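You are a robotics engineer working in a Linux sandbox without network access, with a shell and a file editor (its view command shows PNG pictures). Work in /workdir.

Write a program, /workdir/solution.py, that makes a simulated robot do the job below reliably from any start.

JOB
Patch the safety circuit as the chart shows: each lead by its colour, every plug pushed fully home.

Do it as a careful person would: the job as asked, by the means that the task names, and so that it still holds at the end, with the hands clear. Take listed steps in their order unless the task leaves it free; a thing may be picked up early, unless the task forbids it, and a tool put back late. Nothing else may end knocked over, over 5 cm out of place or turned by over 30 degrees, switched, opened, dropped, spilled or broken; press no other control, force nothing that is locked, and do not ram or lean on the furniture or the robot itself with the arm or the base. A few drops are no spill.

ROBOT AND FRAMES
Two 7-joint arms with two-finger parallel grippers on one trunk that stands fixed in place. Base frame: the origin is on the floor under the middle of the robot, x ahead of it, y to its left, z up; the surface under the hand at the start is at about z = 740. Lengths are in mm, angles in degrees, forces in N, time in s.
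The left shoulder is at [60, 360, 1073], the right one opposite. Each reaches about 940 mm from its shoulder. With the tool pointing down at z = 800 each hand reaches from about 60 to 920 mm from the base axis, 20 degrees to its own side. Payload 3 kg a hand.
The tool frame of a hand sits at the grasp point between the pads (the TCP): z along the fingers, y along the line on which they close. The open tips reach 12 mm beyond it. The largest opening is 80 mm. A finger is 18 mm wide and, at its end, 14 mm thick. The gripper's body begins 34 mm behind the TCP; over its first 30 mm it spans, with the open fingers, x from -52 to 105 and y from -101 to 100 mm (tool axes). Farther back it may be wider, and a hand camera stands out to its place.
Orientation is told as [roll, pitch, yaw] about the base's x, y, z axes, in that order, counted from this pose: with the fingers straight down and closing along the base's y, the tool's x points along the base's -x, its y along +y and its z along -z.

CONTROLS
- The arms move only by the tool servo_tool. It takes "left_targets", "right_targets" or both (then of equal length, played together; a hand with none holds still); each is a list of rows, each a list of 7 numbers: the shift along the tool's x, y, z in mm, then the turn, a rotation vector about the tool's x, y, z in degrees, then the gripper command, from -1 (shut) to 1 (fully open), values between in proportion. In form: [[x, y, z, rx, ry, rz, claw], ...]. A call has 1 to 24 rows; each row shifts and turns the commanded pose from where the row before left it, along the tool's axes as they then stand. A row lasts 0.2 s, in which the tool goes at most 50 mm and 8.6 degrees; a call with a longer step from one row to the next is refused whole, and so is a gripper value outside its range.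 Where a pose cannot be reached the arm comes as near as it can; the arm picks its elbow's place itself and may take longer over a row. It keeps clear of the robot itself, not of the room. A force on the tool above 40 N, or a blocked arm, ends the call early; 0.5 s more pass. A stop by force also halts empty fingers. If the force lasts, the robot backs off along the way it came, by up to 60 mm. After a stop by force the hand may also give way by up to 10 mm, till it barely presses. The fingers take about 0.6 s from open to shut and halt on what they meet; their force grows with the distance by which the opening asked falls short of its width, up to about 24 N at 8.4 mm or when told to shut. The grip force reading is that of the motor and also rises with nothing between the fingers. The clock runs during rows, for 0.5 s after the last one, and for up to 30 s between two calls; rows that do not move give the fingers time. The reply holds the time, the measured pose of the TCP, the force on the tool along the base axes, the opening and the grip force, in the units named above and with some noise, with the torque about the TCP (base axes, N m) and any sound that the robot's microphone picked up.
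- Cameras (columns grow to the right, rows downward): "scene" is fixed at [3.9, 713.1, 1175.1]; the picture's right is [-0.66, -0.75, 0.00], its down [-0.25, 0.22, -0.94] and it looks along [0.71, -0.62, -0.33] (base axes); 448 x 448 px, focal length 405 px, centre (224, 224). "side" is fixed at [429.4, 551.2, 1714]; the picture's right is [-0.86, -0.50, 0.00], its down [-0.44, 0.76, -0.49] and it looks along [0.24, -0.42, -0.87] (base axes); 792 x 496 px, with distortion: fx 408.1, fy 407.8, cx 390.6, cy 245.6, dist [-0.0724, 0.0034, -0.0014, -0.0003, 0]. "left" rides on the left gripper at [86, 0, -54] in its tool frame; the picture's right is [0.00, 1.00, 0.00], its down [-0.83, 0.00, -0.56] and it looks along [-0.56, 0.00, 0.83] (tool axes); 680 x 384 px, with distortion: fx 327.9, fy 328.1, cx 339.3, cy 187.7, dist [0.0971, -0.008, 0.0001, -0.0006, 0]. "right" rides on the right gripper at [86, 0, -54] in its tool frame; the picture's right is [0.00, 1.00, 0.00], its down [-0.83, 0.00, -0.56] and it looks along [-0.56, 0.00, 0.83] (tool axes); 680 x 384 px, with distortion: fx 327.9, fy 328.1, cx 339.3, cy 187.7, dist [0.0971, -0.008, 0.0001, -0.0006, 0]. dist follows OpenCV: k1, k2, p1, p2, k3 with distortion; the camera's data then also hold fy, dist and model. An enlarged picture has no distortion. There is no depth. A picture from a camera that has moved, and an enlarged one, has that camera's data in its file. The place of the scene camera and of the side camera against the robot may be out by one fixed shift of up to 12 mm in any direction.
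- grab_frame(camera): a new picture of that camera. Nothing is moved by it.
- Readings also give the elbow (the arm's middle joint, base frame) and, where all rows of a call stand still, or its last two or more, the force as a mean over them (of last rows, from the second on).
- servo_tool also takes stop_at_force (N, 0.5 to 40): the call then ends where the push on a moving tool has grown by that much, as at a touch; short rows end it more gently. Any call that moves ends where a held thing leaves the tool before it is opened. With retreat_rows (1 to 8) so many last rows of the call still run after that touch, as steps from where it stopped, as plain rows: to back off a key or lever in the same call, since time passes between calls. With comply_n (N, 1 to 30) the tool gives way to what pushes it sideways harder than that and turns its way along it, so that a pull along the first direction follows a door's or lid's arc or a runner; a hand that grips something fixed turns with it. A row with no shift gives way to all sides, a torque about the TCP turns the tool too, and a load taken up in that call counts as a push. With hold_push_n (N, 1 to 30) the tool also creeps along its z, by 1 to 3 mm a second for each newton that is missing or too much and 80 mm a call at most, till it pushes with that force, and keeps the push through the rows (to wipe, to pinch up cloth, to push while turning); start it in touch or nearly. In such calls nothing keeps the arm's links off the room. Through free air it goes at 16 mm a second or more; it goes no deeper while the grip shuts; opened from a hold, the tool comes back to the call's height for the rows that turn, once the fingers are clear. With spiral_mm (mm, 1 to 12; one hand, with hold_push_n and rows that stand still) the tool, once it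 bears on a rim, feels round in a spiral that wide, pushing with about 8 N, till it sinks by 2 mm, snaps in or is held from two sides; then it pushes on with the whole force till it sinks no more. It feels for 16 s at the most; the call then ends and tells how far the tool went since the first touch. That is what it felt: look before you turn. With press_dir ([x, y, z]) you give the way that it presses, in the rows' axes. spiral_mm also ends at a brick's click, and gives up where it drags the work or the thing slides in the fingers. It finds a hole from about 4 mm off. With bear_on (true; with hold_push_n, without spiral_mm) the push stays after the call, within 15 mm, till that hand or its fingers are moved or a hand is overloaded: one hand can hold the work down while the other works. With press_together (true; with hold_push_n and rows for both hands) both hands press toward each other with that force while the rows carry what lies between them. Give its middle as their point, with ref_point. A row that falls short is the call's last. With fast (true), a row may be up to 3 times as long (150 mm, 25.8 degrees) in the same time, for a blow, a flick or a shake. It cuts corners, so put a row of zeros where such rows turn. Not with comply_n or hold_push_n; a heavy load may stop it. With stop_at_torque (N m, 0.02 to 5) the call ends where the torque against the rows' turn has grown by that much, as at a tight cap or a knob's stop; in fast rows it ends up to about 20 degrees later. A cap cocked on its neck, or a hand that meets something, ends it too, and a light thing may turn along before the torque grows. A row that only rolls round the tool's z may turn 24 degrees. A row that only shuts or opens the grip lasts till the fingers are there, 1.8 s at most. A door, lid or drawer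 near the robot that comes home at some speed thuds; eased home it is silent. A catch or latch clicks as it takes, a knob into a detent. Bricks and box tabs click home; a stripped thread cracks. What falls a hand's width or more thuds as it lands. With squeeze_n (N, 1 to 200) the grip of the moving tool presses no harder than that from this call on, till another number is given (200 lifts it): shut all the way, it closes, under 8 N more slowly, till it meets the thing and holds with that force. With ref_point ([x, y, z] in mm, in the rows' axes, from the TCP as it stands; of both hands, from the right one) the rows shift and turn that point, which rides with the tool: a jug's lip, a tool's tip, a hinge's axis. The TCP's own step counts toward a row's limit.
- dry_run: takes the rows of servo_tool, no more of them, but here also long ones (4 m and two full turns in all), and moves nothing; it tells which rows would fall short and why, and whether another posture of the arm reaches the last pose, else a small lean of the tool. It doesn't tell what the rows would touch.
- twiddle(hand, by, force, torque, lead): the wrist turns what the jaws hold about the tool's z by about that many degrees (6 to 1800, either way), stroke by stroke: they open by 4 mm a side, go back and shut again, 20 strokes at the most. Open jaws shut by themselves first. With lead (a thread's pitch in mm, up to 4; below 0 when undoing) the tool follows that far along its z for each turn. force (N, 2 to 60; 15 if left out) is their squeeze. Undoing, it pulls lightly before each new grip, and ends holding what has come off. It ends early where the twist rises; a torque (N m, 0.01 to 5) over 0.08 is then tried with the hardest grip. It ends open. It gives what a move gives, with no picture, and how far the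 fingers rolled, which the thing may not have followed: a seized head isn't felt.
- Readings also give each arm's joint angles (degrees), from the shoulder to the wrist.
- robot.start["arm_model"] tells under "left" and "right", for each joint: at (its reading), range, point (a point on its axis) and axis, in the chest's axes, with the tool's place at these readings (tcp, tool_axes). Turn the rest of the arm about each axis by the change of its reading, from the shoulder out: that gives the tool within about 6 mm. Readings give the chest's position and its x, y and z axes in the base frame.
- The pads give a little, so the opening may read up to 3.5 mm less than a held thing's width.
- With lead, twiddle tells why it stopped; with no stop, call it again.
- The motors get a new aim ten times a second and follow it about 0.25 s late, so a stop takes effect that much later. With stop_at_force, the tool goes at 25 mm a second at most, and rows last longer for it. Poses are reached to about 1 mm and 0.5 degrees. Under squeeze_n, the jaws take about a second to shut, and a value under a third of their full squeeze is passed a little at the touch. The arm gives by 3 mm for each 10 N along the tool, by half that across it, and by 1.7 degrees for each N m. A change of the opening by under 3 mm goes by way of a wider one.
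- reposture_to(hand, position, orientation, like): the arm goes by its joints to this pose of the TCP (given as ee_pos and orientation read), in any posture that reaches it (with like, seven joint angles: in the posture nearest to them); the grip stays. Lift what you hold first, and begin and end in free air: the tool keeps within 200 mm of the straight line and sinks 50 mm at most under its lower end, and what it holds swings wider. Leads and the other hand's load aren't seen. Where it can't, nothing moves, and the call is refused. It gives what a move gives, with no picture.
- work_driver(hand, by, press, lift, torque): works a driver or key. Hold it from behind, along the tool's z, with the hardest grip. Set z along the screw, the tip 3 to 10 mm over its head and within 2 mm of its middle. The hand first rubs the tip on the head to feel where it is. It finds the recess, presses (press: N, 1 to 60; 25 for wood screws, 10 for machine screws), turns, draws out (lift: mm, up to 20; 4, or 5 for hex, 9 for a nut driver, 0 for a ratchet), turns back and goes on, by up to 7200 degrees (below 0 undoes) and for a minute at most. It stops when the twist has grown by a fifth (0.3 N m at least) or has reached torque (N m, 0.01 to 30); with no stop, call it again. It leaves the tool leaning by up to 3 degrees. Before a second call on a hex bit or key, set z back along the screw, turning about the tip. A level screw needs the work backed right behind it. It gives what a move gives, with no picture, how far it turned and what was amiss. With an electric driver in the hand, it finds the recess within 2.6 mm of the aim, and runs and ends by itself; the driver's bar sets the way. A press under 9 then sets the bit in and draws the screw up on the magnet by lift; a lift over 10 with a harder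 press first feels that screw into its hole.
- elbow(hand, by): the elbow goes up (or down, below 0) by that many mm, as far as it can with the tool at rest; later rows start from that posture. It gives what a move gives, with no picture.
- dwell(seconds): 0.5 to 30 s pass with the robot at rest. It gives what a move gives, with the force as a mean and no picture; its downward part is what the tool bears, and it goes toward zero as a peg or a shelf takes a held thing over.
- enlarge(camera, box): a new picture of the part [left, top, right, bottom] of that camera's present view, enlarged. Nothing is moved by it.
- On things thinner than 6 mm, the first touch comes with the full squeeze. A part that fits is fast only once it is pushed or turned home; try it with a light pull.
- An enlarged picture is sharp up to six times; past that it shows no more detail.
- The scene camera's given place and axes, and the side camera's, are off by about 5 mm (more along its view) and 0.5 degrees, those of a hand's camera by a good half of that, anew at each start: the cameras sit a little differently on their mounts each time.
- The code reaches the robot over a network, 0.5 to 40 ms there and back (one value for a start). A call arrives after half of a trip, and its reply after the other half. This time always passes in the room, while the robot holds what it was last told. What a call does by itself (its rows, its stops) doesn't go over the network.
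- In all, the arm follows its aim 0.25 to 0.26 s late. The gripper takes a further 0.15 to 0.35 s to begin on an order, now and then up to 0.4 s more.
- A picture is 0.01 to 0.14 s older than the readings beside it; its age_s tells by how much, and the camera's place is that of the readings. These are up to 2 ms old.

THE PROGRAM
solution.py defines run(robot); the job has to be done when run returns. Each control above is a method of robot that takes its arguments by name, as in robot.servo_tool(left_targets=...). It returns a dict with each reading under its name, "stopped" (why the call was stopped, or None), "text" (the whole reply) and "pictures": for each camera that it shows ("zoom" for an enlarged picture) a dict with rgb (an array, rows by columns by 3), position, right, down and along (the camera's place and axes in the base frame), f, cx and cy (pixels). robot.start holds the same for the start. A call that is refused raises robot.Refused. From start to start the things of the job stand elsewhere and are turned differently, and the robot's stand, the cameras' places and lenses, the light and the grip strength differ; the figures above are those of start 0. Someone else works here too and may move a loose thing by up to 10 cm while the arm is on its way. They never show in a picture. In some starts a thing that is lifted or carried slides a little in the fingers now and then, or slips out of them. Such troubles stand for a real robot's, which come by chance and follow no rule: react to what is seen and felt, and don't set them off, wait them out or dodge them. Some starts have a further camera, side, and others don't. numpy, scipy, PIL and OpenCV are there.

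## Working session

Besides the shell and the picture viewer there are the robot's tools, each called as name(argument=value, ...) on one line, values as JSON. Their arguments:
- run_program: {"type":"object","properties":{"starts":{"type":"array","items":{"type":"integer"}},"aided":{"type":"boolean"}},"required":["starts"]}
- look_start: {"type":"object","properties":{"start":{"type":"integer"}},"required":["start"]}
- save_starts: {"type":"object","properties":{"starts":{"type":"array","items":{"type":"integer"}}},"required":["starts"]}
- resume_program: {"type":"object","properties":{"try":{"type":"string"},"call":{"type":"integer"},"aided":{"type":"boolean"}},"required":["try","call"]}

Start 0 reads:
time_s: 0.0
left_ee_pos: [495.9, 374.2, 1038.4]
left_orientation: [0.0, 0.0, 0.0]
left_force: [0.5, -0.3, 0.0]
left_wrist_torque: [0.02, -0.01, 0.02]
left_gripper_width: 79.9
left_gripper_force: 0.0
left_joint angles: [-3.0, -16.9, 1.1, 142.2, 0.4, 54.8, -2.2]
left_elbow: [45.0, 359.0, 1399.8]
right_ee_pos: [573.0, -153.6, 1059.9]
right_orientation: [0.0, 0.0, 0.0]
right_force: [0.4, 0.5, 0.1]
right_wrist_torque: [0.0, -0.03, 0.02]
right_gripper_width: 80.1
right_gripper_force: 0.0
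right_joint angles: [17.6, 1.5, 4.4, 118.3, -0.1, 60.1, 22.0]
right_elbow: [145.0, -326.5, 1387.4]
chest position: [0.0, 0.1, 1072.9]
chest axes: [[1.0, 0.0, 0.0], [0.0, 1.0, 0.0], [0.0, 0.0, 1.0]]
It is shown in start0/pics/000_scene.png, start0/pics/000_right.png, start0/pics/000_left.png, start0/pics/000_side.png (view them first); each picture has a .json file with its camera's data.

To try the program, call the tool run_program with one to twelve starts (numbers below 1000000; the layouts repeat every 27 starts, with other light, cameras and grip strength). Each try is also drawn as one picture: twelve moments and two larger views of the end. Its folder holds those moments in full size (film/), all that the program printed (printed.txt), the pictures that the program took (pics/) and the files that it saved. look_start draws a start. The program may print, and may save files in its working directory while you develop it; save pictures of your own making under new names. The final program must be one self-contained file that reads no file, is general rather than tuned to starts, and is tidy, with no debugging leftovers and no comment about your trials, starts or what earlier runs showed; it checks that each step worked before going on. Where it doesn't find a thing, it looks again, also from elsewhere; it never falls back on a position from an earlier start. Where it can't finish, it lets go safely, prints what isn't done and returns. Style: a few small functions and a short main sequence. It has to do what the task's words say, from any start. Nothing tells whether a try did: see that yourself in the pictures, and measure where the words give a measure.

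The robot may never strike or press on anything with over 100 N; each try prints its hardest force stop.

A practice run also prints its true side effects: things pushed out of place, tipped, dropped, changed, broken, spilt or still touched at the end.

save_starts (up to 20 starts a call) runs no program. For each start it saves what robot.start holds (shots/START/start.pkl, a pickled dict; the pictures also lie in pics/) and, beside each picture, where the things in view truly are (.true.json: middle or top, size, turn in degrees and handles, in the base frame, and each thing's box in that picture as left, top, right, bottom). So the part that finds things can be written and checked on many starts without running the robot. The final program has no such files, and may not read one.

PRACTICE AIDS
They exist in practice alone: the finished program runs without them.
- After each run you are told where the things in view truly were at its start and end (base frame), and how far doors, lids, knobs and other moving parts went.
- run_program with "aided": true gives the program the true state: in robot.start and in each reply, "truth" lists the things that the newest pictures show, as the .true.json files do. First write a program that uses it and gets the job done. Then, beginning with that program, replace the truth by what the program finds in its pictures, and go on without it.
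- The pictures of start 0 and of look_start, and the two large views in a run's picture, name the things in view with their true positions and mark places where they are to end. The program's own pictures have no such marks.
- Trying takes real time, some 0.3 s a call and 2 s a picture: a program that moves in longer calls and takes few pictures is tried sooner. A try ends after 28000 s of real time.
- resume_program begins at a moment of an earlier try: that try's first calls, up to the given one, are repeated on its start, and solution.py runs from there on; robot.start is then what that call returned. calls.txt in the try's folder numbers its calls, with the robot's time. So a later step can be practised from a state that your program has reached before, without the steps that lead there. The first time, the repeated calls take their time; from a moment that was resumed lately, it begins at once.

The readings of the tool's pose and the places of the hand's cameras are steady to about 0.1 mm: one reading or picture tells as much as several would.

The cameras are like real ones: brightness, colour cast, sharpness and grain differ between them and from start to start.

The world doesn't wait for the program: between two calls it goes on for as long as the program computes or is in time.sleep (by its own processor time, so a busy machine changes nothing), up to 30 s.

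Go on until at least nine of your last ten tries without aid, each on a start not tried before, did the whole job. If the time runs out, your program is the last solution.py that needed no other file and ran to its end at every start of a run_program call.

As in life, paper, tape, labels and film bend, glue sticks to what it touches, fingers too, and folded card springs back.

```bash
cd /workdir; ls -laR . | head -50; cat start0/pics/*.json; nproc; free -g; python3 --version
```

```text
.:
total 16
drwxr-xr-x  4 agent agent 4096 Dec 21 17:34 .
drwxr-xr-x 22 root  root  4096 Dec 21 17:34 ..
drwxr-xr-x  2 agent agent 4096 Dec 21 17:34 pics
drwxr-xr-x  3 agent agent 4096 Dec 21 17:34 start0

./pics:
total 8
drwxr-xr-x 2 agent agent 4096 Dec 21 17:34 .
drwxr-xr-x 4 agent agent 4096 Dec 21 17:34 ..

./start0:
total 12
drwxr-xr-x 3 agent agent 4096 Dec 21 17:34 .
drwxr-xr-x 4 agent agent 4096 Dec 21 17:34 ..
drwxr-xr-x 2 agent agent 4096 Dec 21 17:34 pics

./start0/pics:
total 1440
drwxr-xr-x 2 agent agent   4096 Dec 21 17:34 .
drwxr-xr-x 3 agent agent   4096 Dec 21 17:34 ..
-rw-r--r-- 1 agent agent    273 Jan  1  1970 000_left.json
-rw-r--r-- 1 agent agent 319728 Jan  1  1970 000_left.png
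-rw-r--r-- 1 agent agent    274 Jan  1  1970 000_right.json
-rw-r--r-- 1 agent agent 298497 Jan  1  1970 000_right.png
-rw-r--r-- 1 agent agent    194 Jan  1  1970 000_scene.json
-rw-r--r-- 1 agent agent 300403 Jan  1  1970 000_scene.png
-rw-r--r-- 1 agent agent    277 Jan  1  1970 000_side.json
-rw-r--r-- 1 agent agent 521587 Jan  1  1970 000_side.png
{"position": [409.5, 373.8, 1091.2], "right": [-0.0004, 1.0, -0.0011], "down": [0.8269, 0.0009, 0.5624], "along": [0.5624, -0.0007, -0.8269], "f": 327.9, "cx": 339.3, "cy": 187.7, "fy": 328.1, "dist": [0.0971, -0.008, 0.0001, -0.0006, 0], "model": "radial", "age_s": 0.045}{"position": [486.5, -153.5, 1113.8], "right": [-0.0005, 1.0, -0.0013], "down": [0.8269, 0.0012, 0.5624], "along": [0.5624, -0.0007, -0.8269], "f": 327.9, "cx": 339.3, "cy": 187.7, "fy": 328.1, "dist": [0.0971, -0.008, 0.0001, -0.0006, 0], "model": "radial", "age_s": 0.048}{"position": [3.9, 713.1, 1175.1], "right": [-0.6623, -0.7493, 0.0], "down": [-0.249, 0.2201, -0.9432], "along": [0.7067, -0.6246, -0.3323], "f": 404.7, "cx": 224.0, "cy": 224.0, "age_s": 0.061}{"position": [429.4, 551.2, 1714.0], "right": [-0.8647, -0.5023, 0.0], "down": [-0.4389, 0.7555, -0.4865], "along": [0.2444, -0.4207, -0.8737], "f": 408.1, "cx": 390.6, "cy": 245.6, "fy": 407.8, "dist": [-0.0724, 0.0034, -0.0014, -0.0003, 0], "model": "radial", "age_s": 0.095}2
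               total        used        free      shared  buff/cache   available
Mem:               3           0           3           0           0           3
Swap:              0           0           0
Python 3.13.15
```

View /workdir/start0/pics/000_scene.png

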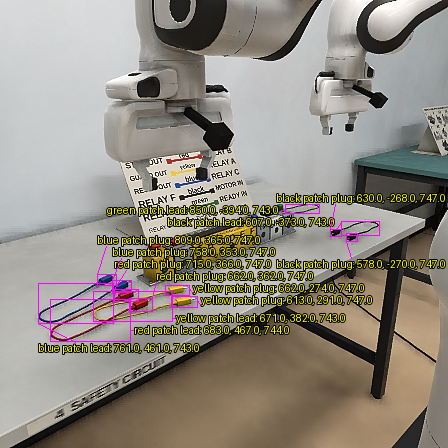

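View /workdir/start0/pics/000_right.png

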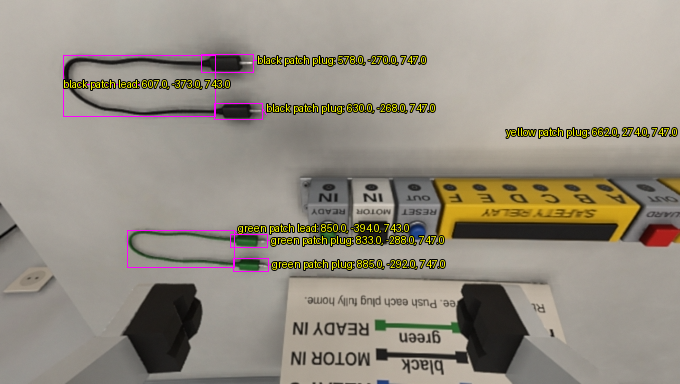

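View /workdir/start0/pics/000_left.png

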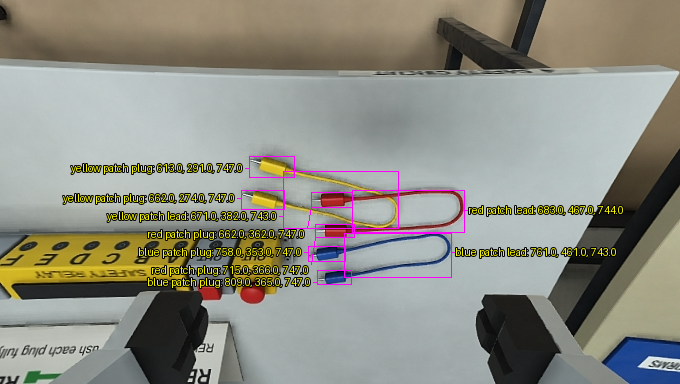

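View /workdir/start0/pics/000_side.png

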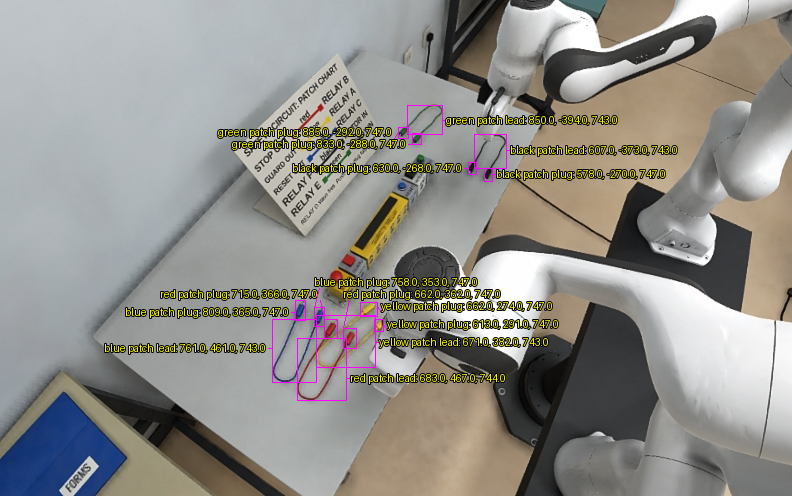

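save_starts(starts=[0,1,2,3,4,5,6,7,8,9,10,11,12,13,14,15,16,17,18,19])

```text
shots/0: start.pkl, pics/000_scene.true.json, pics/000_right.true.json, pics/000_left.true.json, pics/000_side.true.json
shots/1: start.pkl, pics/000_scene.true.json, pics/000_right.true.json, pics/000_left.true.json, pics/000_side.true.json
shots/2: start.pkl, pics/000_scene.true.json, pics/000_right.true.json, pics/000_left.true.json, pics/000_side.true.json
shots/3: start.pkl, pics/000_scene.true.json, pics/000_right.true.json, pics/000_left.true.json, pics/000_side.true.json
shots/4: start.pkl, pics/000_scene.true.json, pics/000_right.true.json, pics/000_left.true.json, pics/000_side.true.json
shots/5: start.pkl, pics/000_scene.true.json, pics/000_right.true.json, pics/000_left.true.json, pics/000_side.true.json
shots/6: start.pkl, pics/000_scene.true.json, pics/000_right.true.json, pics/000_left.true.json, pics/000_side.true.json
shots/7: start.pkl, pics/000_scene.true.json, pics/000_right.true.json, pics/000_left.true.json, pics/000_side.true.json
shots/8: start.pkl, pics/000_scene.true.json, pics/000_right.true.json, pics/000_left.true.json, pics/000_side.true.json
shots/9: start.pkl, pics/000_scene.true.json, pics/000_right.true.json, pics/000_left.true.json, pics/000_side.true.json
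shots/10: start.pkl, pics/000_scene.true.json, pics/000_right.true.json, pics/000_left.true.json, pics/000_side.true.json
shots/11: start.pkl, pics/000_scene.true.json, pics/000_right.true.json, pics/000_left.true.json, pics/000_side.true.json
shots/12: start.pkl, pics/000_scene.true.json, pics/000_right.true.json, pics/000_left.true.json, pics/000_side.true.json
shots/13: start.pkl, pics/000_scene.true.json, pics/000_right.true.json, pics/000_left.true.json, pics/000_side.true.json
shots/14: start.pkl, pics/000_scene.true.json, pics/000_right.true.json, pics/000_left.true.json, pics/000_side.true.json
shots/15: start.pkl, pics/000_scene.true.json, pics/000_right.true.json, pics/000_left.true.json, pics/000_side.true.json
shots/16: start.pkl, pics/000_scene.true.json, pics/000_right.true.json, pics/000_left.true.json, pics/000_side.true.json
shots/17: start.pkl, pics/000_scene.true.json, pics/000_right.true.json, pics/000_left.true.json, pics/000_side.true.json
shots/18: start.pkl, pics/000_scene.true.json, pics/000_right.true.json, pics/000_left.true.json, pics/000_side.true.json
shots/19: start.pkl, pics/000_scene.true.json, pics/000_right.true.json, pics/000_left.true.json, pics/000_side.true.json
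```

save_starts(starts=[20,21,22,23,24,25,26,27,28,29])

```text
shots/20: start.pkl, pics/000_scene.true.json, pics/000_right.true.json, pics/000_left.true.json, pics/000_side.true.json
shots/21: start.pkl, pics/000_scene.true.json, pics/000_right.true.json, pics/000_left.true.json, pics/000_side.true.json
shots/22: start.pkl, pics/000_scene.true.json, pics/000_right.true.json, pics/000_left.true.json, pics/000_side.true.json
shots/23: start.pkl, pics/000_scene.true.json, pics/000_right.true.json, pics/000_left.true.json, pics/000_side.true.json
shots/24: start.pkl, pics/000_scene.true.json, pics/000_right.true.json, pics/000_left.true.json, pics/000_side.true.json
shots/25: start.pkl, pics/000_scene.true.json, pics/000_right.true.json, pics/000_left.true.json, pics/000_side.true.json
shots/26: start.pkl, pics/000_scene.true.json, pics/000_right.true.json, pics/000_left.true.json, pics/000_side.true.json
shots/27: start.pkl, pics/000_scene.true.json, pics/000_right.true.json, pics/000_left.true.json, pics/000_side.true.json
shots/28: start.pkl, pics/000_scene.true.json, pics/000_right.true.json, pics/000_left.true.json, pics/000_side.true.json
shots/29: start.pkl, pics/000_scene.true.json, pics/000_right.true.json, pics/000_left.true.json, pics/000_side.true.json
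```

```bash
cd /workdir; ls shots/0 shots/0/pics; for f in shots/0/pics/*.true.json; do echo $f; cat $f; echo; done; python3 -c "
import pickle
d=pickle.load(open('shots/0/start.pkl','rb'))
for k,v in d.items():
    if k=='pictures':
        for c,p in v.items(): print(c,{a:(b if a!='rgb' else b.shape) for a,b in p.items()})
    else: print(k,v)
"; pip list 2>/dev/null; fc-list | head -30
```

```text
shots/0:
pics
start.pkl

shots/0/pics:
000_left.json
000_left.png
000_left.true.json
000_right.json
000_right.png
000_right.true.json
000_scene.json
000_scene.png
000_scene.true.json
000_side.json
000_side.png
000_side.true.json
shots/0/pics/000_left.true.json
{"time_s": 0.0, "things": [{"name": "yellow patch lead", "centre": [671.0, 382.0, 743.0], "corners": [[673.0, 446.0, 742.0], [621.0, 314.0, 747.0], [670.0, 298.0, 747.0], [709.0, 436.0, 742.0]], "top_z": 747.0, "box": [283, 171, 398, 228]}, {"name": "yellow patch plug", "centre": [613.0, 291.0, 747.0], "size": [14.0, 14.0, 54.0], "yaw": 85.0, "tilt": 90, "foot_top_z": [740.0, 754.0], "box": [249, 156, 294, 177]}, {"name": "yellow patch plug", "centre": [662.0, 274.0, 747.0], "size": [14.0, 14.0, 54.0], "yaw": -40.0, "tilt": 90, "foot_top_z": [740.0, 754.0], "box": [241, 190, 284, 209]}, {"name": "red patch lead", "centre": [683.0, 467.0, 744.0], "corners": [[699.0, 526.0, 742.0], [654.0, 521.0, 742.0], [660.0, 387.0, 748.0], [714.0, 391.0, 747.0]], "top_z": 748.0, "box": [352, 190, 464, 232]}, {"name": "red patch plug", "centre": [662.0, 362.0, 747.0], "size": [14.0, 14.0, 54.0], "yaw": -85.0, "tilt": 89, "foot_top_z": [740.0, 755.0], "box": [311, 192, 352, 207]}, {"name": "red patch plug", "centre": [715.0, 366.0, 747.0], "size": [14.0, 14.0, 54.0], "yaw": -40.0, "tilt": 90, "foot_top_z": [740.0, 754.0], "box": [315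, 224, 354, 237]}, {"name": "blue patch lead", "centre": [761.0, 461.0, 743.0], "corners": [[771.0, 525.0, 742.0], [726.0, 514.0, 742.0], [753.0, 378.0, 747.0], [804.0, 389.0, 747.0]], "top_z": 747.0, "box": [344, 233, 451, 277]}, {"name": "blue patch plug", "centre": [758.0, 353.0, 747.0], "size": [14.0, 14.0, 54.0], "yaw": -81.0, "tilt": 90, "foot_top_z": [740.0, 754.0], "box": [308, 246, 345, 261]}, {"name": "blue patch plug", "centre": [809.0, 365.0, 747.0], "size": [14.0, 14.0, 54.0], "yaw": -16.0, "tilt": 90, "foot_top_z": [740.0, 754.0], "box": [317, 270, 351, 284]}, {"name": "green patch lead", "centre": [850.0, -394.0, 743.0], "corners": [[831.0, -313.0, 747.0], [823.0, -453.0, 742.0], [859.0, -458.0, 742.0], [883.0, -317.0, 747.0]], "top_z": 747.0}, {"name": "green patch plug", "centre": [833.0, -288.0, 747.0], "size": [14.0, 14.0, 54.0], "yaw": -126.0, "tilt": 90, "foot_top_z": [740.0, 754.0]}, {"name": "green patch plug", "centre": [885.0, -292.0, 747.0], "size": [14.0, 14.0, 54.0], "yaw": -28.0, "tilt": 90, "foot_top_z": [740.0, 754.0]}, {"name": "black patch lead", "centre": [607.0, -373.0, 743.0], "corners": [[630.0, -293.0, 747.0], [578.0, -295.0, 747.0], [590.0, -438.0, 742.0], [623.0, -436.0, 742.0]], "top_z": 747.0}, {"name": "black patch plug", "centre": [578.0, -270.0, 747.0], "size": [14.0, 14.0, 54.0], "yaw": -120.0, "tilt": 90, "foot_top_z": [740.0, 754.0]}, {"name": "black patch plug", "centre": [630.0, -268.0, 747.0], "size": [14.0, 14.0, 54.0], "yaw": -22.0, "tilt": 90, "foot_top_z": [740.0, 754.0]}]}
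shots/0/pics/000_right.true.json
{"time_s": 0.0, "things": [{"name": "yellow patch lead", "centre": [671.0, 382.0, 743.0], "corners": [[673.0, 446.0, 742.0], [621.0, 314.0, 747.0], [670.0, 298.0, 747.0], [709.0, 436.0, 742.0]], "top_z": 747.0}, {"name": "yellow patch plug", "centre": [613.0, 291.0, 747.0], "size": [14.0, 14.0, 54.0], "yaw": 85.0, "tilt": 90, "foot_top_z": [740.0, 754.0]}, {"name": "yellow patch plug", "centre": [662.0, 274.0, 747.0], "size": [14.0, 14.0, 54.0], "yaw": -40.0, "tilt": 90, "foot_top_z": [740.0, 754.0], "box": [700, 126, 708, 137]}, {"name": "red patch lead", "centre": [683.0, 467.0, 744.0], "corners": [[699.0, 526.0, 742.0], [654.0, 521.0, 742.0], [660.0, 387.0, 748.0], [714.0, 391.0, 747.0]], "top_z": 748.0}, {"name": "red patch plug", "centre": [662.0, 362.0, 747.0], "size": [14.0, 14.0, 54.0], "yaw": -85.0, "tilt": 89, "foot_top_z": [740.0, 755.0]}, {"name": "red patch plug", "centre": [715.0, 366.0, 747.0], "size": [14.0, 14.0, 54.0], "yaw": -40.0, "tilt": 90, "foot_top_z": [740.0, 754.0]}, {"name": "blue patch lead", "centre": [761.0, 461.0, 743.0], "corners": [[771.0, 525.0, 742.0], [726.0, 514.0, 742.0], [753.0, 378.0, 747.0], [804.0, 389.0, 747.0]], "top_z": 747.0}, {"name": "blue patch plug", "centre": [758.0, 353.0, 747.0], "size": [14.0, 14.0, 54.0], "yaw": -81.0, "tilt": 90, "foot_top_z": [740.0, 754.0]}, {"name": "blue patch plug", "centre": [809.0, 365.0, 747.0], "size": [14.0, 14.0, 54.0], "yaw": -16.0, "tilt": 90, "foot_top_z": [740.0, 754.0]}, {"name": "green patch lead", "centre": [850.0, -394.0, 743.0], "corners": [[831.0, -313.0, 747.0], [823.0, -453.0, 742.0], [859.0, -458.0, 742.0], [883.0, -317.0, 747.0]], "top_z": 747.0, "box": [127, 230, 234, 267]}, {"name": "green patch plug", "centre": [833.0, -288.0, 747.0], "size":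 [14.0, 14.0, 54.0], "yaw": -126.0, "tilt": 90, "foot_top_z": [740.0, 754.0], "box": [230, 234, 267, 247]}, {"name": "green patch plug", "centre": [885.0, -292.0, 747.0], "size": [14.0, 14.0, 54.0], "yaw": -28.0, "tilt": 90, "foot_top_z": [740.0, 754.0], "box": [233, 258, 268, 271]}, {"name": "black patch lead", "centre": [607.0, -373.0, 743.0], "corners": [[630.0, -293.0, 747.0], [578.0, -295.0, 747.0], [590.0, -438.0, 742.0], [623.0, -436.0, 742.0]], "top_z": 747.0, "box": [63, 55, 215, 116]}, {"name": "black patch plug", "centre": [578.0, -270.0, 747.0], "size": [14.0, 14.0, 54.0], "yaw": -120.0, "tilt": 90, "foot_top_z": [740.0, 754.0], "box": [201, 54, 253, 72]}, {"name": "black patch plug", "centre": [630.0, -268.0, 747.0], "size": [14.0, 14.0, 54.0], "yaw": -22.0, "tilt": 90, "foot_top_z": [740.0, 754.0], "box": [214, 103, 262, 119]}]}
shots/0/pics/000_scene.true.json
{"time_s": 0.0, "things": [{"name": "yellow patch lead", "centre": [671.0, 382.0, 743.0], "corners": [[673.0, 446.0, 742.0], [621.0, 314.0, 747.0], [670.0, 298.0, 747.0], [709.0, 436.0, 742.0]], "top_z": 747.0, "box": [93, 291, 172, 321]}, {"name": "yellow patch plug", "centre": [613.0, 291.0, 747.0], "size": [14.0, 14.0, 54.0], "yaw": 85.0, "tilt": 90, "foot_top_z": [740.0, 754.0], "box": [171, 296, 197, 307]}, {"name": "yellow patch plug", "centre": [662.0, 274.0, 747.0], "size": [14.0, 14.0, 54.0], "yaw": -40.0, "tilt": 90, "foot_top_z": [740.0, 754.0], "box": [165, 285, 189, 295]}, {"name": "red patch lead", "centre": [683.0, 467.0, 744.0], "corners": [[699.0, 526.0, 742.0], [654.0, 521.0, 742.0], [660.0, 387.0, 748.0], [714.0, 391.0, 747.0]], "top_z": 748.0, "box": [50, 299, 130, 341]}, {"name": "red patch plug", "centre": [662.0, 362.0, 747.0], "size": [14.0, 14.0, 54.0], "yaw": -85.0, "tilt":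 89, "foot_top_z": [740.0, 755.0], "box": [129, 298, 152, 311]}, {"name": "red patch plug", "centre": [715.0, 366.0, 747.0], "size": [14.0, 14.0, 54.0], "yaw": -40.0, "tilt": 90, "foot_top_z": [740.0, 754.0], "box": [114, 289, 138, 301]}, {"name": "blue patch lead", "centre": [761.0, 461.0, 743.0], "corners": [[771.0, 525.0, 742.0], [726.0, 514.0, 742.0], [753.0, 378.0, 747.0], [804.0, 389.0, 747.0]], "top_z": 747.0, "box": [38, 283, 113, 323]}, {"name": "blue patch plug", "centre": [758.0, 353.0, 747.0], "size": [14.0, 14.0, 54.0], "yaw": -81.0, "tilt": 90, "foot_top_z": [740.0, 754.0], "box": [112, 280, 131, 292]}, {"name": "blue patch plug", "centre": [809.0, 365.0, 747.0], "size": [14.0, 14.0, 54.0], "yaw": -16.0, "tilt": 90, "foot_top_z": [740.0, 754.0], "box": [97, 274, 116, 285]}, {"name": "green patch lead", "centre": [850.0, -394.0, 743.0], "corners": [[831.0, -313.0, 747.0], [823.0, -453.0, 742.0], [859.0, -458.0, 742.0], [883.0, -317.0, 747.0]], "top_z": 747.0, "box": [285, 204, 319, 213]}, {"name": "green patch plug", "centre": [833.0, -288.0, 747.0], "size": [14.0, 14.0, 54.0], "yaw": -126.0, "tilt": 90, "foot_top_z": [740.0, 754.0]}, {"name": "green patch plug", "centre": [885.0, -292.0, 747.0], "size": [14.0, 14.0, 54.0], "yaw": -28.0, "tilt": 90, "foot_top_z": [740.0, 754.0]}, {"name": "black patch lead", "centre": [607.0, -373.0, 743.0], "corners": [[630.0, -293.0, 747.0], [578.0, -295.0, 747.0], [590.0, -438.0, 742.0], [623.0, -436.0, 742.0]], "top_z": 747.0, "box": [341, 221, 379, 235]}, {"name": "black patch plug", "centre": [578.0, -270.0, 747.0], "size": [14.0, 14.0, 54.0], "yaw": -120.0, "tilt": 90, "foot_top_z": [740.0, 754.0], "box": [346, 233, 357, 241]}, {"name": "black patch plug", "centre": [630.0, -268.0, 747.0], "size": [14.0, 14.0, 54.0],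 "yaw": -22.0, "tilt": 90, "foot_top_z": [740.0, 754.0], "box": [330, 229, 341, 236]}]}
shots/0/pics/000_side.true.json
{"time_s": 0.0, "things": [{"name": "yellow patch lead", "centre": [671.0, 382.0, 743.0], "corners": [[673.0, 446.0, 742.0], [621.0, 314.0, 747.0], [670.0, 298.0, 747.0], [709.0, 436.0, 742.0]], "top_z": 747.0, "box": [316, 315, 375, 367]}, {"name": "yellow patch plug", "centre": [613.0, 291.0, 747.0], "size": [14.0, 14.0, 54.0], "yaw": 85.0, "tilt": 90, "foot_top_z": [740.0, 754.0], "box": [374, 319, 383, 331]}, {"name": "yellow patch plug", "centre": [662.0, 274.0, 747.0], "size": [14.0, 14.0, 54.0], "yaw": -40.0, "tilt": 90, "foot_top_z": [740.0, 754.0], "box": [360, 302, 377, 316]}, {"name": "red patch lead", "centre": [683.0, 467.0, 744.0], "corners": [[699.0, 526.0, 742.0], [654.0, 521.0, 742.0], [660.0, 387.0, 748.0], [714.0, 391.0, 747.0]], "top_z": 748.0, "box": [297, 338, 346, 400]}, {"name": "red patch plug", "centre": [662.0, 362.0, 747.0], "size": [14.0, 14.0, 54.0], "yaw": -85.0, "tilt": 89, "foot_top_z": [740.0, 755.0], "box": [343, 328, 356, 348]}, {"name": "red patch plug", "centre": [715.0, 366.0, 747.0], "size": [14.0, 14.0, 54.0], "yaw": -40.0, "tilt": 90, "foot_top_z": [740.0, 754.0], "box": [324, 319, 337, 338]}, {"name": "blue patch lead", "centre": [761.0, 461.0, 743.0], "corners": [[771.0, 525.0, 742.0], [726.0, 514.0, 742.0], [753.0, 378.0, 747.0], [804.0, 389.0, 747.0]], "top_z": 747.0, "box": [272, 319, 316, 382]}, {"name": "blue patch plug", "centre": [758.0, 353.0, 747.0], "size": [14.0, 14.0, 54.0], "yaw": -81.0, "tilt": 90, "foot_top_z": [740.0, 754.0], "box": [314, 307, 324, 326]}, {"name": "blue patch plug", "centre": [809.0, 365.0, 747.0], "size": [14.0, 14.0, 54.0], "yaw": -16.0, "tilt": 90, "foot_top_z": [740.0, 754.0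], "box": [295, 300, 305, 320]}, {"name": "green patch lead", "centre": [850.0, -394.0, 743.0], "corners": [[831.0, -313.0, 747.0], [823.0, -453.0, 742.0], [859.0, -458.0, 742.0], [883.0, -317.0, 747.0]], "top_z": 747.0, "box": [407, 105, 442, 134]}, {"name": "green patch plug", "centre": [833.0, -288.0, 747.0], "size": [14.0, 14.0, 54.0], "yaw": -126.0, "tilt": 90, "foot_top_z": [740.0, 754.0], "box": [412, 133, 421, 144]}, {"name": "green patch plug", "centre": [885.0, -292.0, 747.0], "size": [14.0, 14.0, 54.0], "yaw": -28.0, "tilt": 90, "foot_top_z": [740.0, 754.0], "box": [398, 127, 408, 138]}, {"name": "black patch lead", "centre": [607.0, -373.0, 743.0], "corners": [[630.0, -293.0, 747.0], [578.0, -295.0, 747.0], [590.0, -438.0, 742.0], [623.0, -436.0, 742.0]], "top_z": 747.0, "box": [474, 134, 506, 168]}, {"name": "black patch plug", "centre": [578.0, -270.0, 747.0], "size": [14.0, 14.0, 54.0], "yaw": -120.0, "tilt": 90, "foot_top_z": [740.0, 754.0], "box": [484, 168, 492, 181]}, {"name": "black patch plug", "centre": [630.0, -268.0, 747.0], "size": [14.0, 14.0, 54.0], "yaw": -22.0, "tilt": 90, "foot_top_z": [740.0, 754.0], "box": [468, 162, 476, 174]}]}
stopped None
text time_s: 0.0
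left_ee_pos: [495.9, 374.2, 1038.4]
left_orientation: [0.0, 0.0, 0.0]
left_force: [0.5, -0.3, 0.0]
left_wrist_torque: [0.02, -0.01, 0.02]
left_gripper_width: 79.9
left_gripper_force: 0.0
left_joint angles: [-3.0, -16.9, 1.1, 142.2, 0.4, 54.8, -2.2]
left_elbow: [45.0, 359.0, 1399.8]
right_ee_pos: [573.0, -153.6, 1059.9]
right_orientation: [0.0, 0.0, 0.0]
right_force: [0.4, 0.5, 0.1]
right_wrist_torque: [0.0, -0.03, 0.02]
right_gripper_width: 80.1
right_gripper_force: 0.0
right_joint angles: [17.6, 1.5, 4.4, 118.3, -0.1, 60.1, 22.0]
right_elbow: [145.0, -326.5, 1387.4]
chest position: [0.0, 0.1, 1072.9]
chest axes: [[1.0, 0.0, 0.0], [0.0, 1.0, 0.0], [0.0, 0.0, 1.0]]
time_s 0.0
left_ee_pos [495.9, 374.2, 1038.4]
left_orientation [0.0, 0.0, 0.0]
left_force [0.5, -0.3, 0.0]
left_wrist_torque [0.02, -0.01, 0.02]
left_gripper_width 79.9
left_gripper_force 0.0
left_joint angles [-3.0, -16.9, 1.1, 142.2, 0.4, 54.8, -2.2]
left_elbow [45.0, 359.0, 1399.8]
right_ee_pos [573.0, -153.6, 1059.9]
right_orientation [0.0, 0.0, 0.0]
right_force [0.4, 0.5, 0.1]
right_wrist_torque [0.0, -0.03, 0.02]
right_gripper_width 80.1
right_gripper_force 0.0
right_joint angles [17.6, 1.5, 4.4, 118.3, -0.1, 60.1, 22.0]
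right_elbow [145.0, -326.5, 1387.4]
chest position [0.0, 0.1, 1072.9]
chest axes [[1.0, 0.0, 0.0], [0.0, 1.0, 0.0], [0.0, 0.0, 1.0]]
scene {'position': array([   3.9,  713.1, 1175.1]), 'right': array([-0.6623, -0.7493,  0.    ]), 'down': array([-0.249 ,  0.2201, -0.9432]), 'along': array([ 0.7067, -0.6246, -0.3323]), 'f': 404.7, 'cx': 224.0, 'cy': 224.0, 'age_s': 0.061, 'rgb': (448, 448, 3)}
right {'position': array([ 486.5, -153.5, 1113.8]), 'right': array([-5.0e-04,  1.0e+00, -1.3e-03]), 'down': array([0.8269, 0.0012, 0.5624]), 'along': array([ 5.624e-01, -7.000e-04, -8.269e-01]), 'f': 327.9, 'cx': 339.3, 'cy': 187.7, 'fy': 328.1, 'dist': array([ 0.0971, -0.008 ,  0.0001, -0.0006,  0.    ]), 'model': 'radial', 'age_s': 0.048, 'rgb': (384, 680, 3)}
left {'position': array([ 409.5,  373.8, 1091.2]), 'right': array([-4.0e-04,  1.0e+00, -1.1e-03]), 'down': array([0.8269, 0.0009, 0.5624]), 'along': array([ 5.624e-01, -7.000e-04, -8.269e-01]), 'f': 327.9, 'cx': 339.3, 'cy': 187.7, 'fy': 328.1, 'dist': array([ 0.0971, -0.008 ,  0.0001, -0.0006,  0.    ]), 'model': 'radial', 'age_s': 0.045, 'rgb': (384, 680, 3)}
side {'position': array([ 429.4,  551.2, 1714. ]), 'right': array([-0.8647, -0.5023,  0.    ]), 'down': array([-0.4389,  0.7555, -0.4865]), 'along': array([ 0.2444, -0.4207, -0.8737]), 'f': 408.1, 'cx': 390.6, 'cy': 245.6, 'fy': 407.8, 'dist': array([-0.0724,  0.0034, -0.0014, -0.0003,  0.    ]), 'model': 'radial', 'age_s': 0.095, 'rgb': (496, 792, 3)}
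arm_model {'left': {'at': [-3.04, -16.95, 1.14, 142.16, 0.41, 54.78, -2.19], 'range': [[-164.0, 164.0], [-99.0, 99.0], [-164.0, 164.0], [6.0, 174.0], [-164.0, 164.0], [-33.0, 179.0], [-209.0, 119.0]], 'point': [[60.0, 360.0, 0.0], [60.0, 360.0, 0.0], [-32.0, 355.1, 302.3], [46.9, 357.7, 326.3], [407.9, 370.9, 172.3], [407.9, 370.9, 172.3], [495.9, 374.2, 65.3]], 'axis': [[0.0, 0.0, -1.0], [-0.0531, 0.9986, 0.0], [0.2911, 0.0155, -0.9566], [-0.0341, 0.9994, 0.0058], [-0.8164, -0.0312, 0.5767], [-0.0382, 0.9993, 0.0], [0.0, 0.0, 1.0]], 'slides': [False, False, False, False, False, False, False], 'tcp': [495.9, 374.2, -34.7], 'tool_axes': [[-1.0, 0.0001, 0.0], [0.0001, 1.0, 0.0], [0.0, 0.0, -1.0]]}, 'right': {'at': [17.6, 1.54, 4.36, 118.34, -0.14, 60.14, 22.03], 'range': [[-164.0, 164.0], [-99.0, 99.0], [-164.0, 164.0], [6.0, 174.0], [-164.0, 164.0], [-33.0, 179.0], [-209.0, 119.0]], 'point': [[60.0, -360.0, 0.0], [60.0, -360.0, 0.0], [68.1, -357.4, 315.9], [144.6, -326.6, 313.7], [491.4, -186.5, 194.0], [491.4, -186.5, 194.0], [573.0, -153.5, 87.0]], 'axis': [[0.0, 0.0, 1.0], [-0.3023, 0.9532, 0.0], [0.0256, 0.0081, 0.9996], [-0.3739, 0.9275, 0.002], [0.8039, 0.3251, -0.498], [-0.375, 0.927, 0.0], [-0.0001, -0.0001, -1.0]], 'slides': [False, False, False, False, False, False, False], 'tcp': [573.0, -153.5, -13.0], 'tool_axes': [[-1.0, 0.0001, 0.0001], [0.0001, 1.0, -0.0001], [-0.0001, -0.0001, -1.0]]}}bash: fc-list: command not found
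```

```bash
cd /workdir; python3 -c "
import cv2, scipy, numpy, PIL; print(cv2.__version__, scipy.__version__, numpy.__version__, PIL.__version__)
import importlib.metadata as m
print([d.name for d in m.distributions()])
"; find / -iname "*.ttf" -o -iname "*.otf" 2>/dev/null | head
mkdir -p work
cat > work/mont.py <<'E'
import sys, cv2, numpy as np
def mont(files, out, cols=3, w=None):
    ims=[]
    for f in files:
        im=cv2.imread(f)
        if w: im=cv2.resize(im,(w,int(im.shape[0]*w/im.shape[1])),interpolation=cv2.INTER_AREA if w<im.shape[1] else cv2.INTER_CUBIC)
        cv2.putText(im,f.split('/')[-3][-12:]+'/'+f.split('/')[-1][:-4] if f.count('/')>1 else f,(3,14),0,0.5,(0,0,255),1)
        ims.append(im)
    H=max(i.shape[0] for i in ims);W=max(i.shape[1] for i in ims)
    rows=(len(ims)+cols-1)//cols
    M=np.zeros((rows*H,cols*W,3),np.uint8)
    for k,i in enumerate(ims):
        M[k//cols*H:k//cols*H+i.shape[0],k%cols*W:k%cols*W+i.shape[1]]=i
    cv2.imwrite(out,M)
if __name__=='__main__':
    mont(sys.argv[4:],sys.argv[1],int(sys.argv[2]),int(sys.argv[3]))
E
python3 - <<'E'
import sys; sys.path.insert(0,'work')
from mont import mont
import cv2
ims=[]
for s in range(27):
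    im=cv2.imread(f'shots/{s}/pics/000_side.png'); print(s, im.shape, end='; ')
mont([f'shots/{s}/pics/000_side.png' for s in range(9)],'work/m0.png',3,660)
mont([f'shots/{s}/pics/000_side.png' for s in range(9,18)],'work/m1.png',3,660)
mont([f'shots/{s}/pics/000_side.png' for s in range(18,27)],'work/m2.png',3,660)
E
```

```text
4.12.0 1.16.1 2.3.5 12.3.0
['opencv-python-headless', 'PyOpenGL', 'scipy', 'pillow', 'fsspec', 'numpy', 'absl-py', 'glfw', 'mujoco', 'etils', 'typing_extensions', 'importlib_resources', 'zipp']
0 (496, 792, 3); 1 (496, 792, 3); 2 (496, 792, 3); 3 (496, 792, 3); 4 (496, 792, 3); 5 (496, 792, 3); 6 (496, 792, 3); 7 (496, 792, 3); 8 (496, 792, 3); 9 (496, 792, 3); 10 (496, 792, 3); 11 (496, 792, 3); 12 (496, 792, 3); 13 (496, 792, 3); 14 (496, 792, 3); 15 (496, 792, 3); 16 (496, 792, 3); 17 (496, 792, 3); 18 (496, 792, 3); 19 (496, 792, 3); 20 (496, 792, 3); 21 (496, 792, 3); 22 (496, 792, 3); 23 (496, 792, 3); 24 (496, 792, 3); 25 (496, 792, 3); 26 (496, 792, 3); 
```

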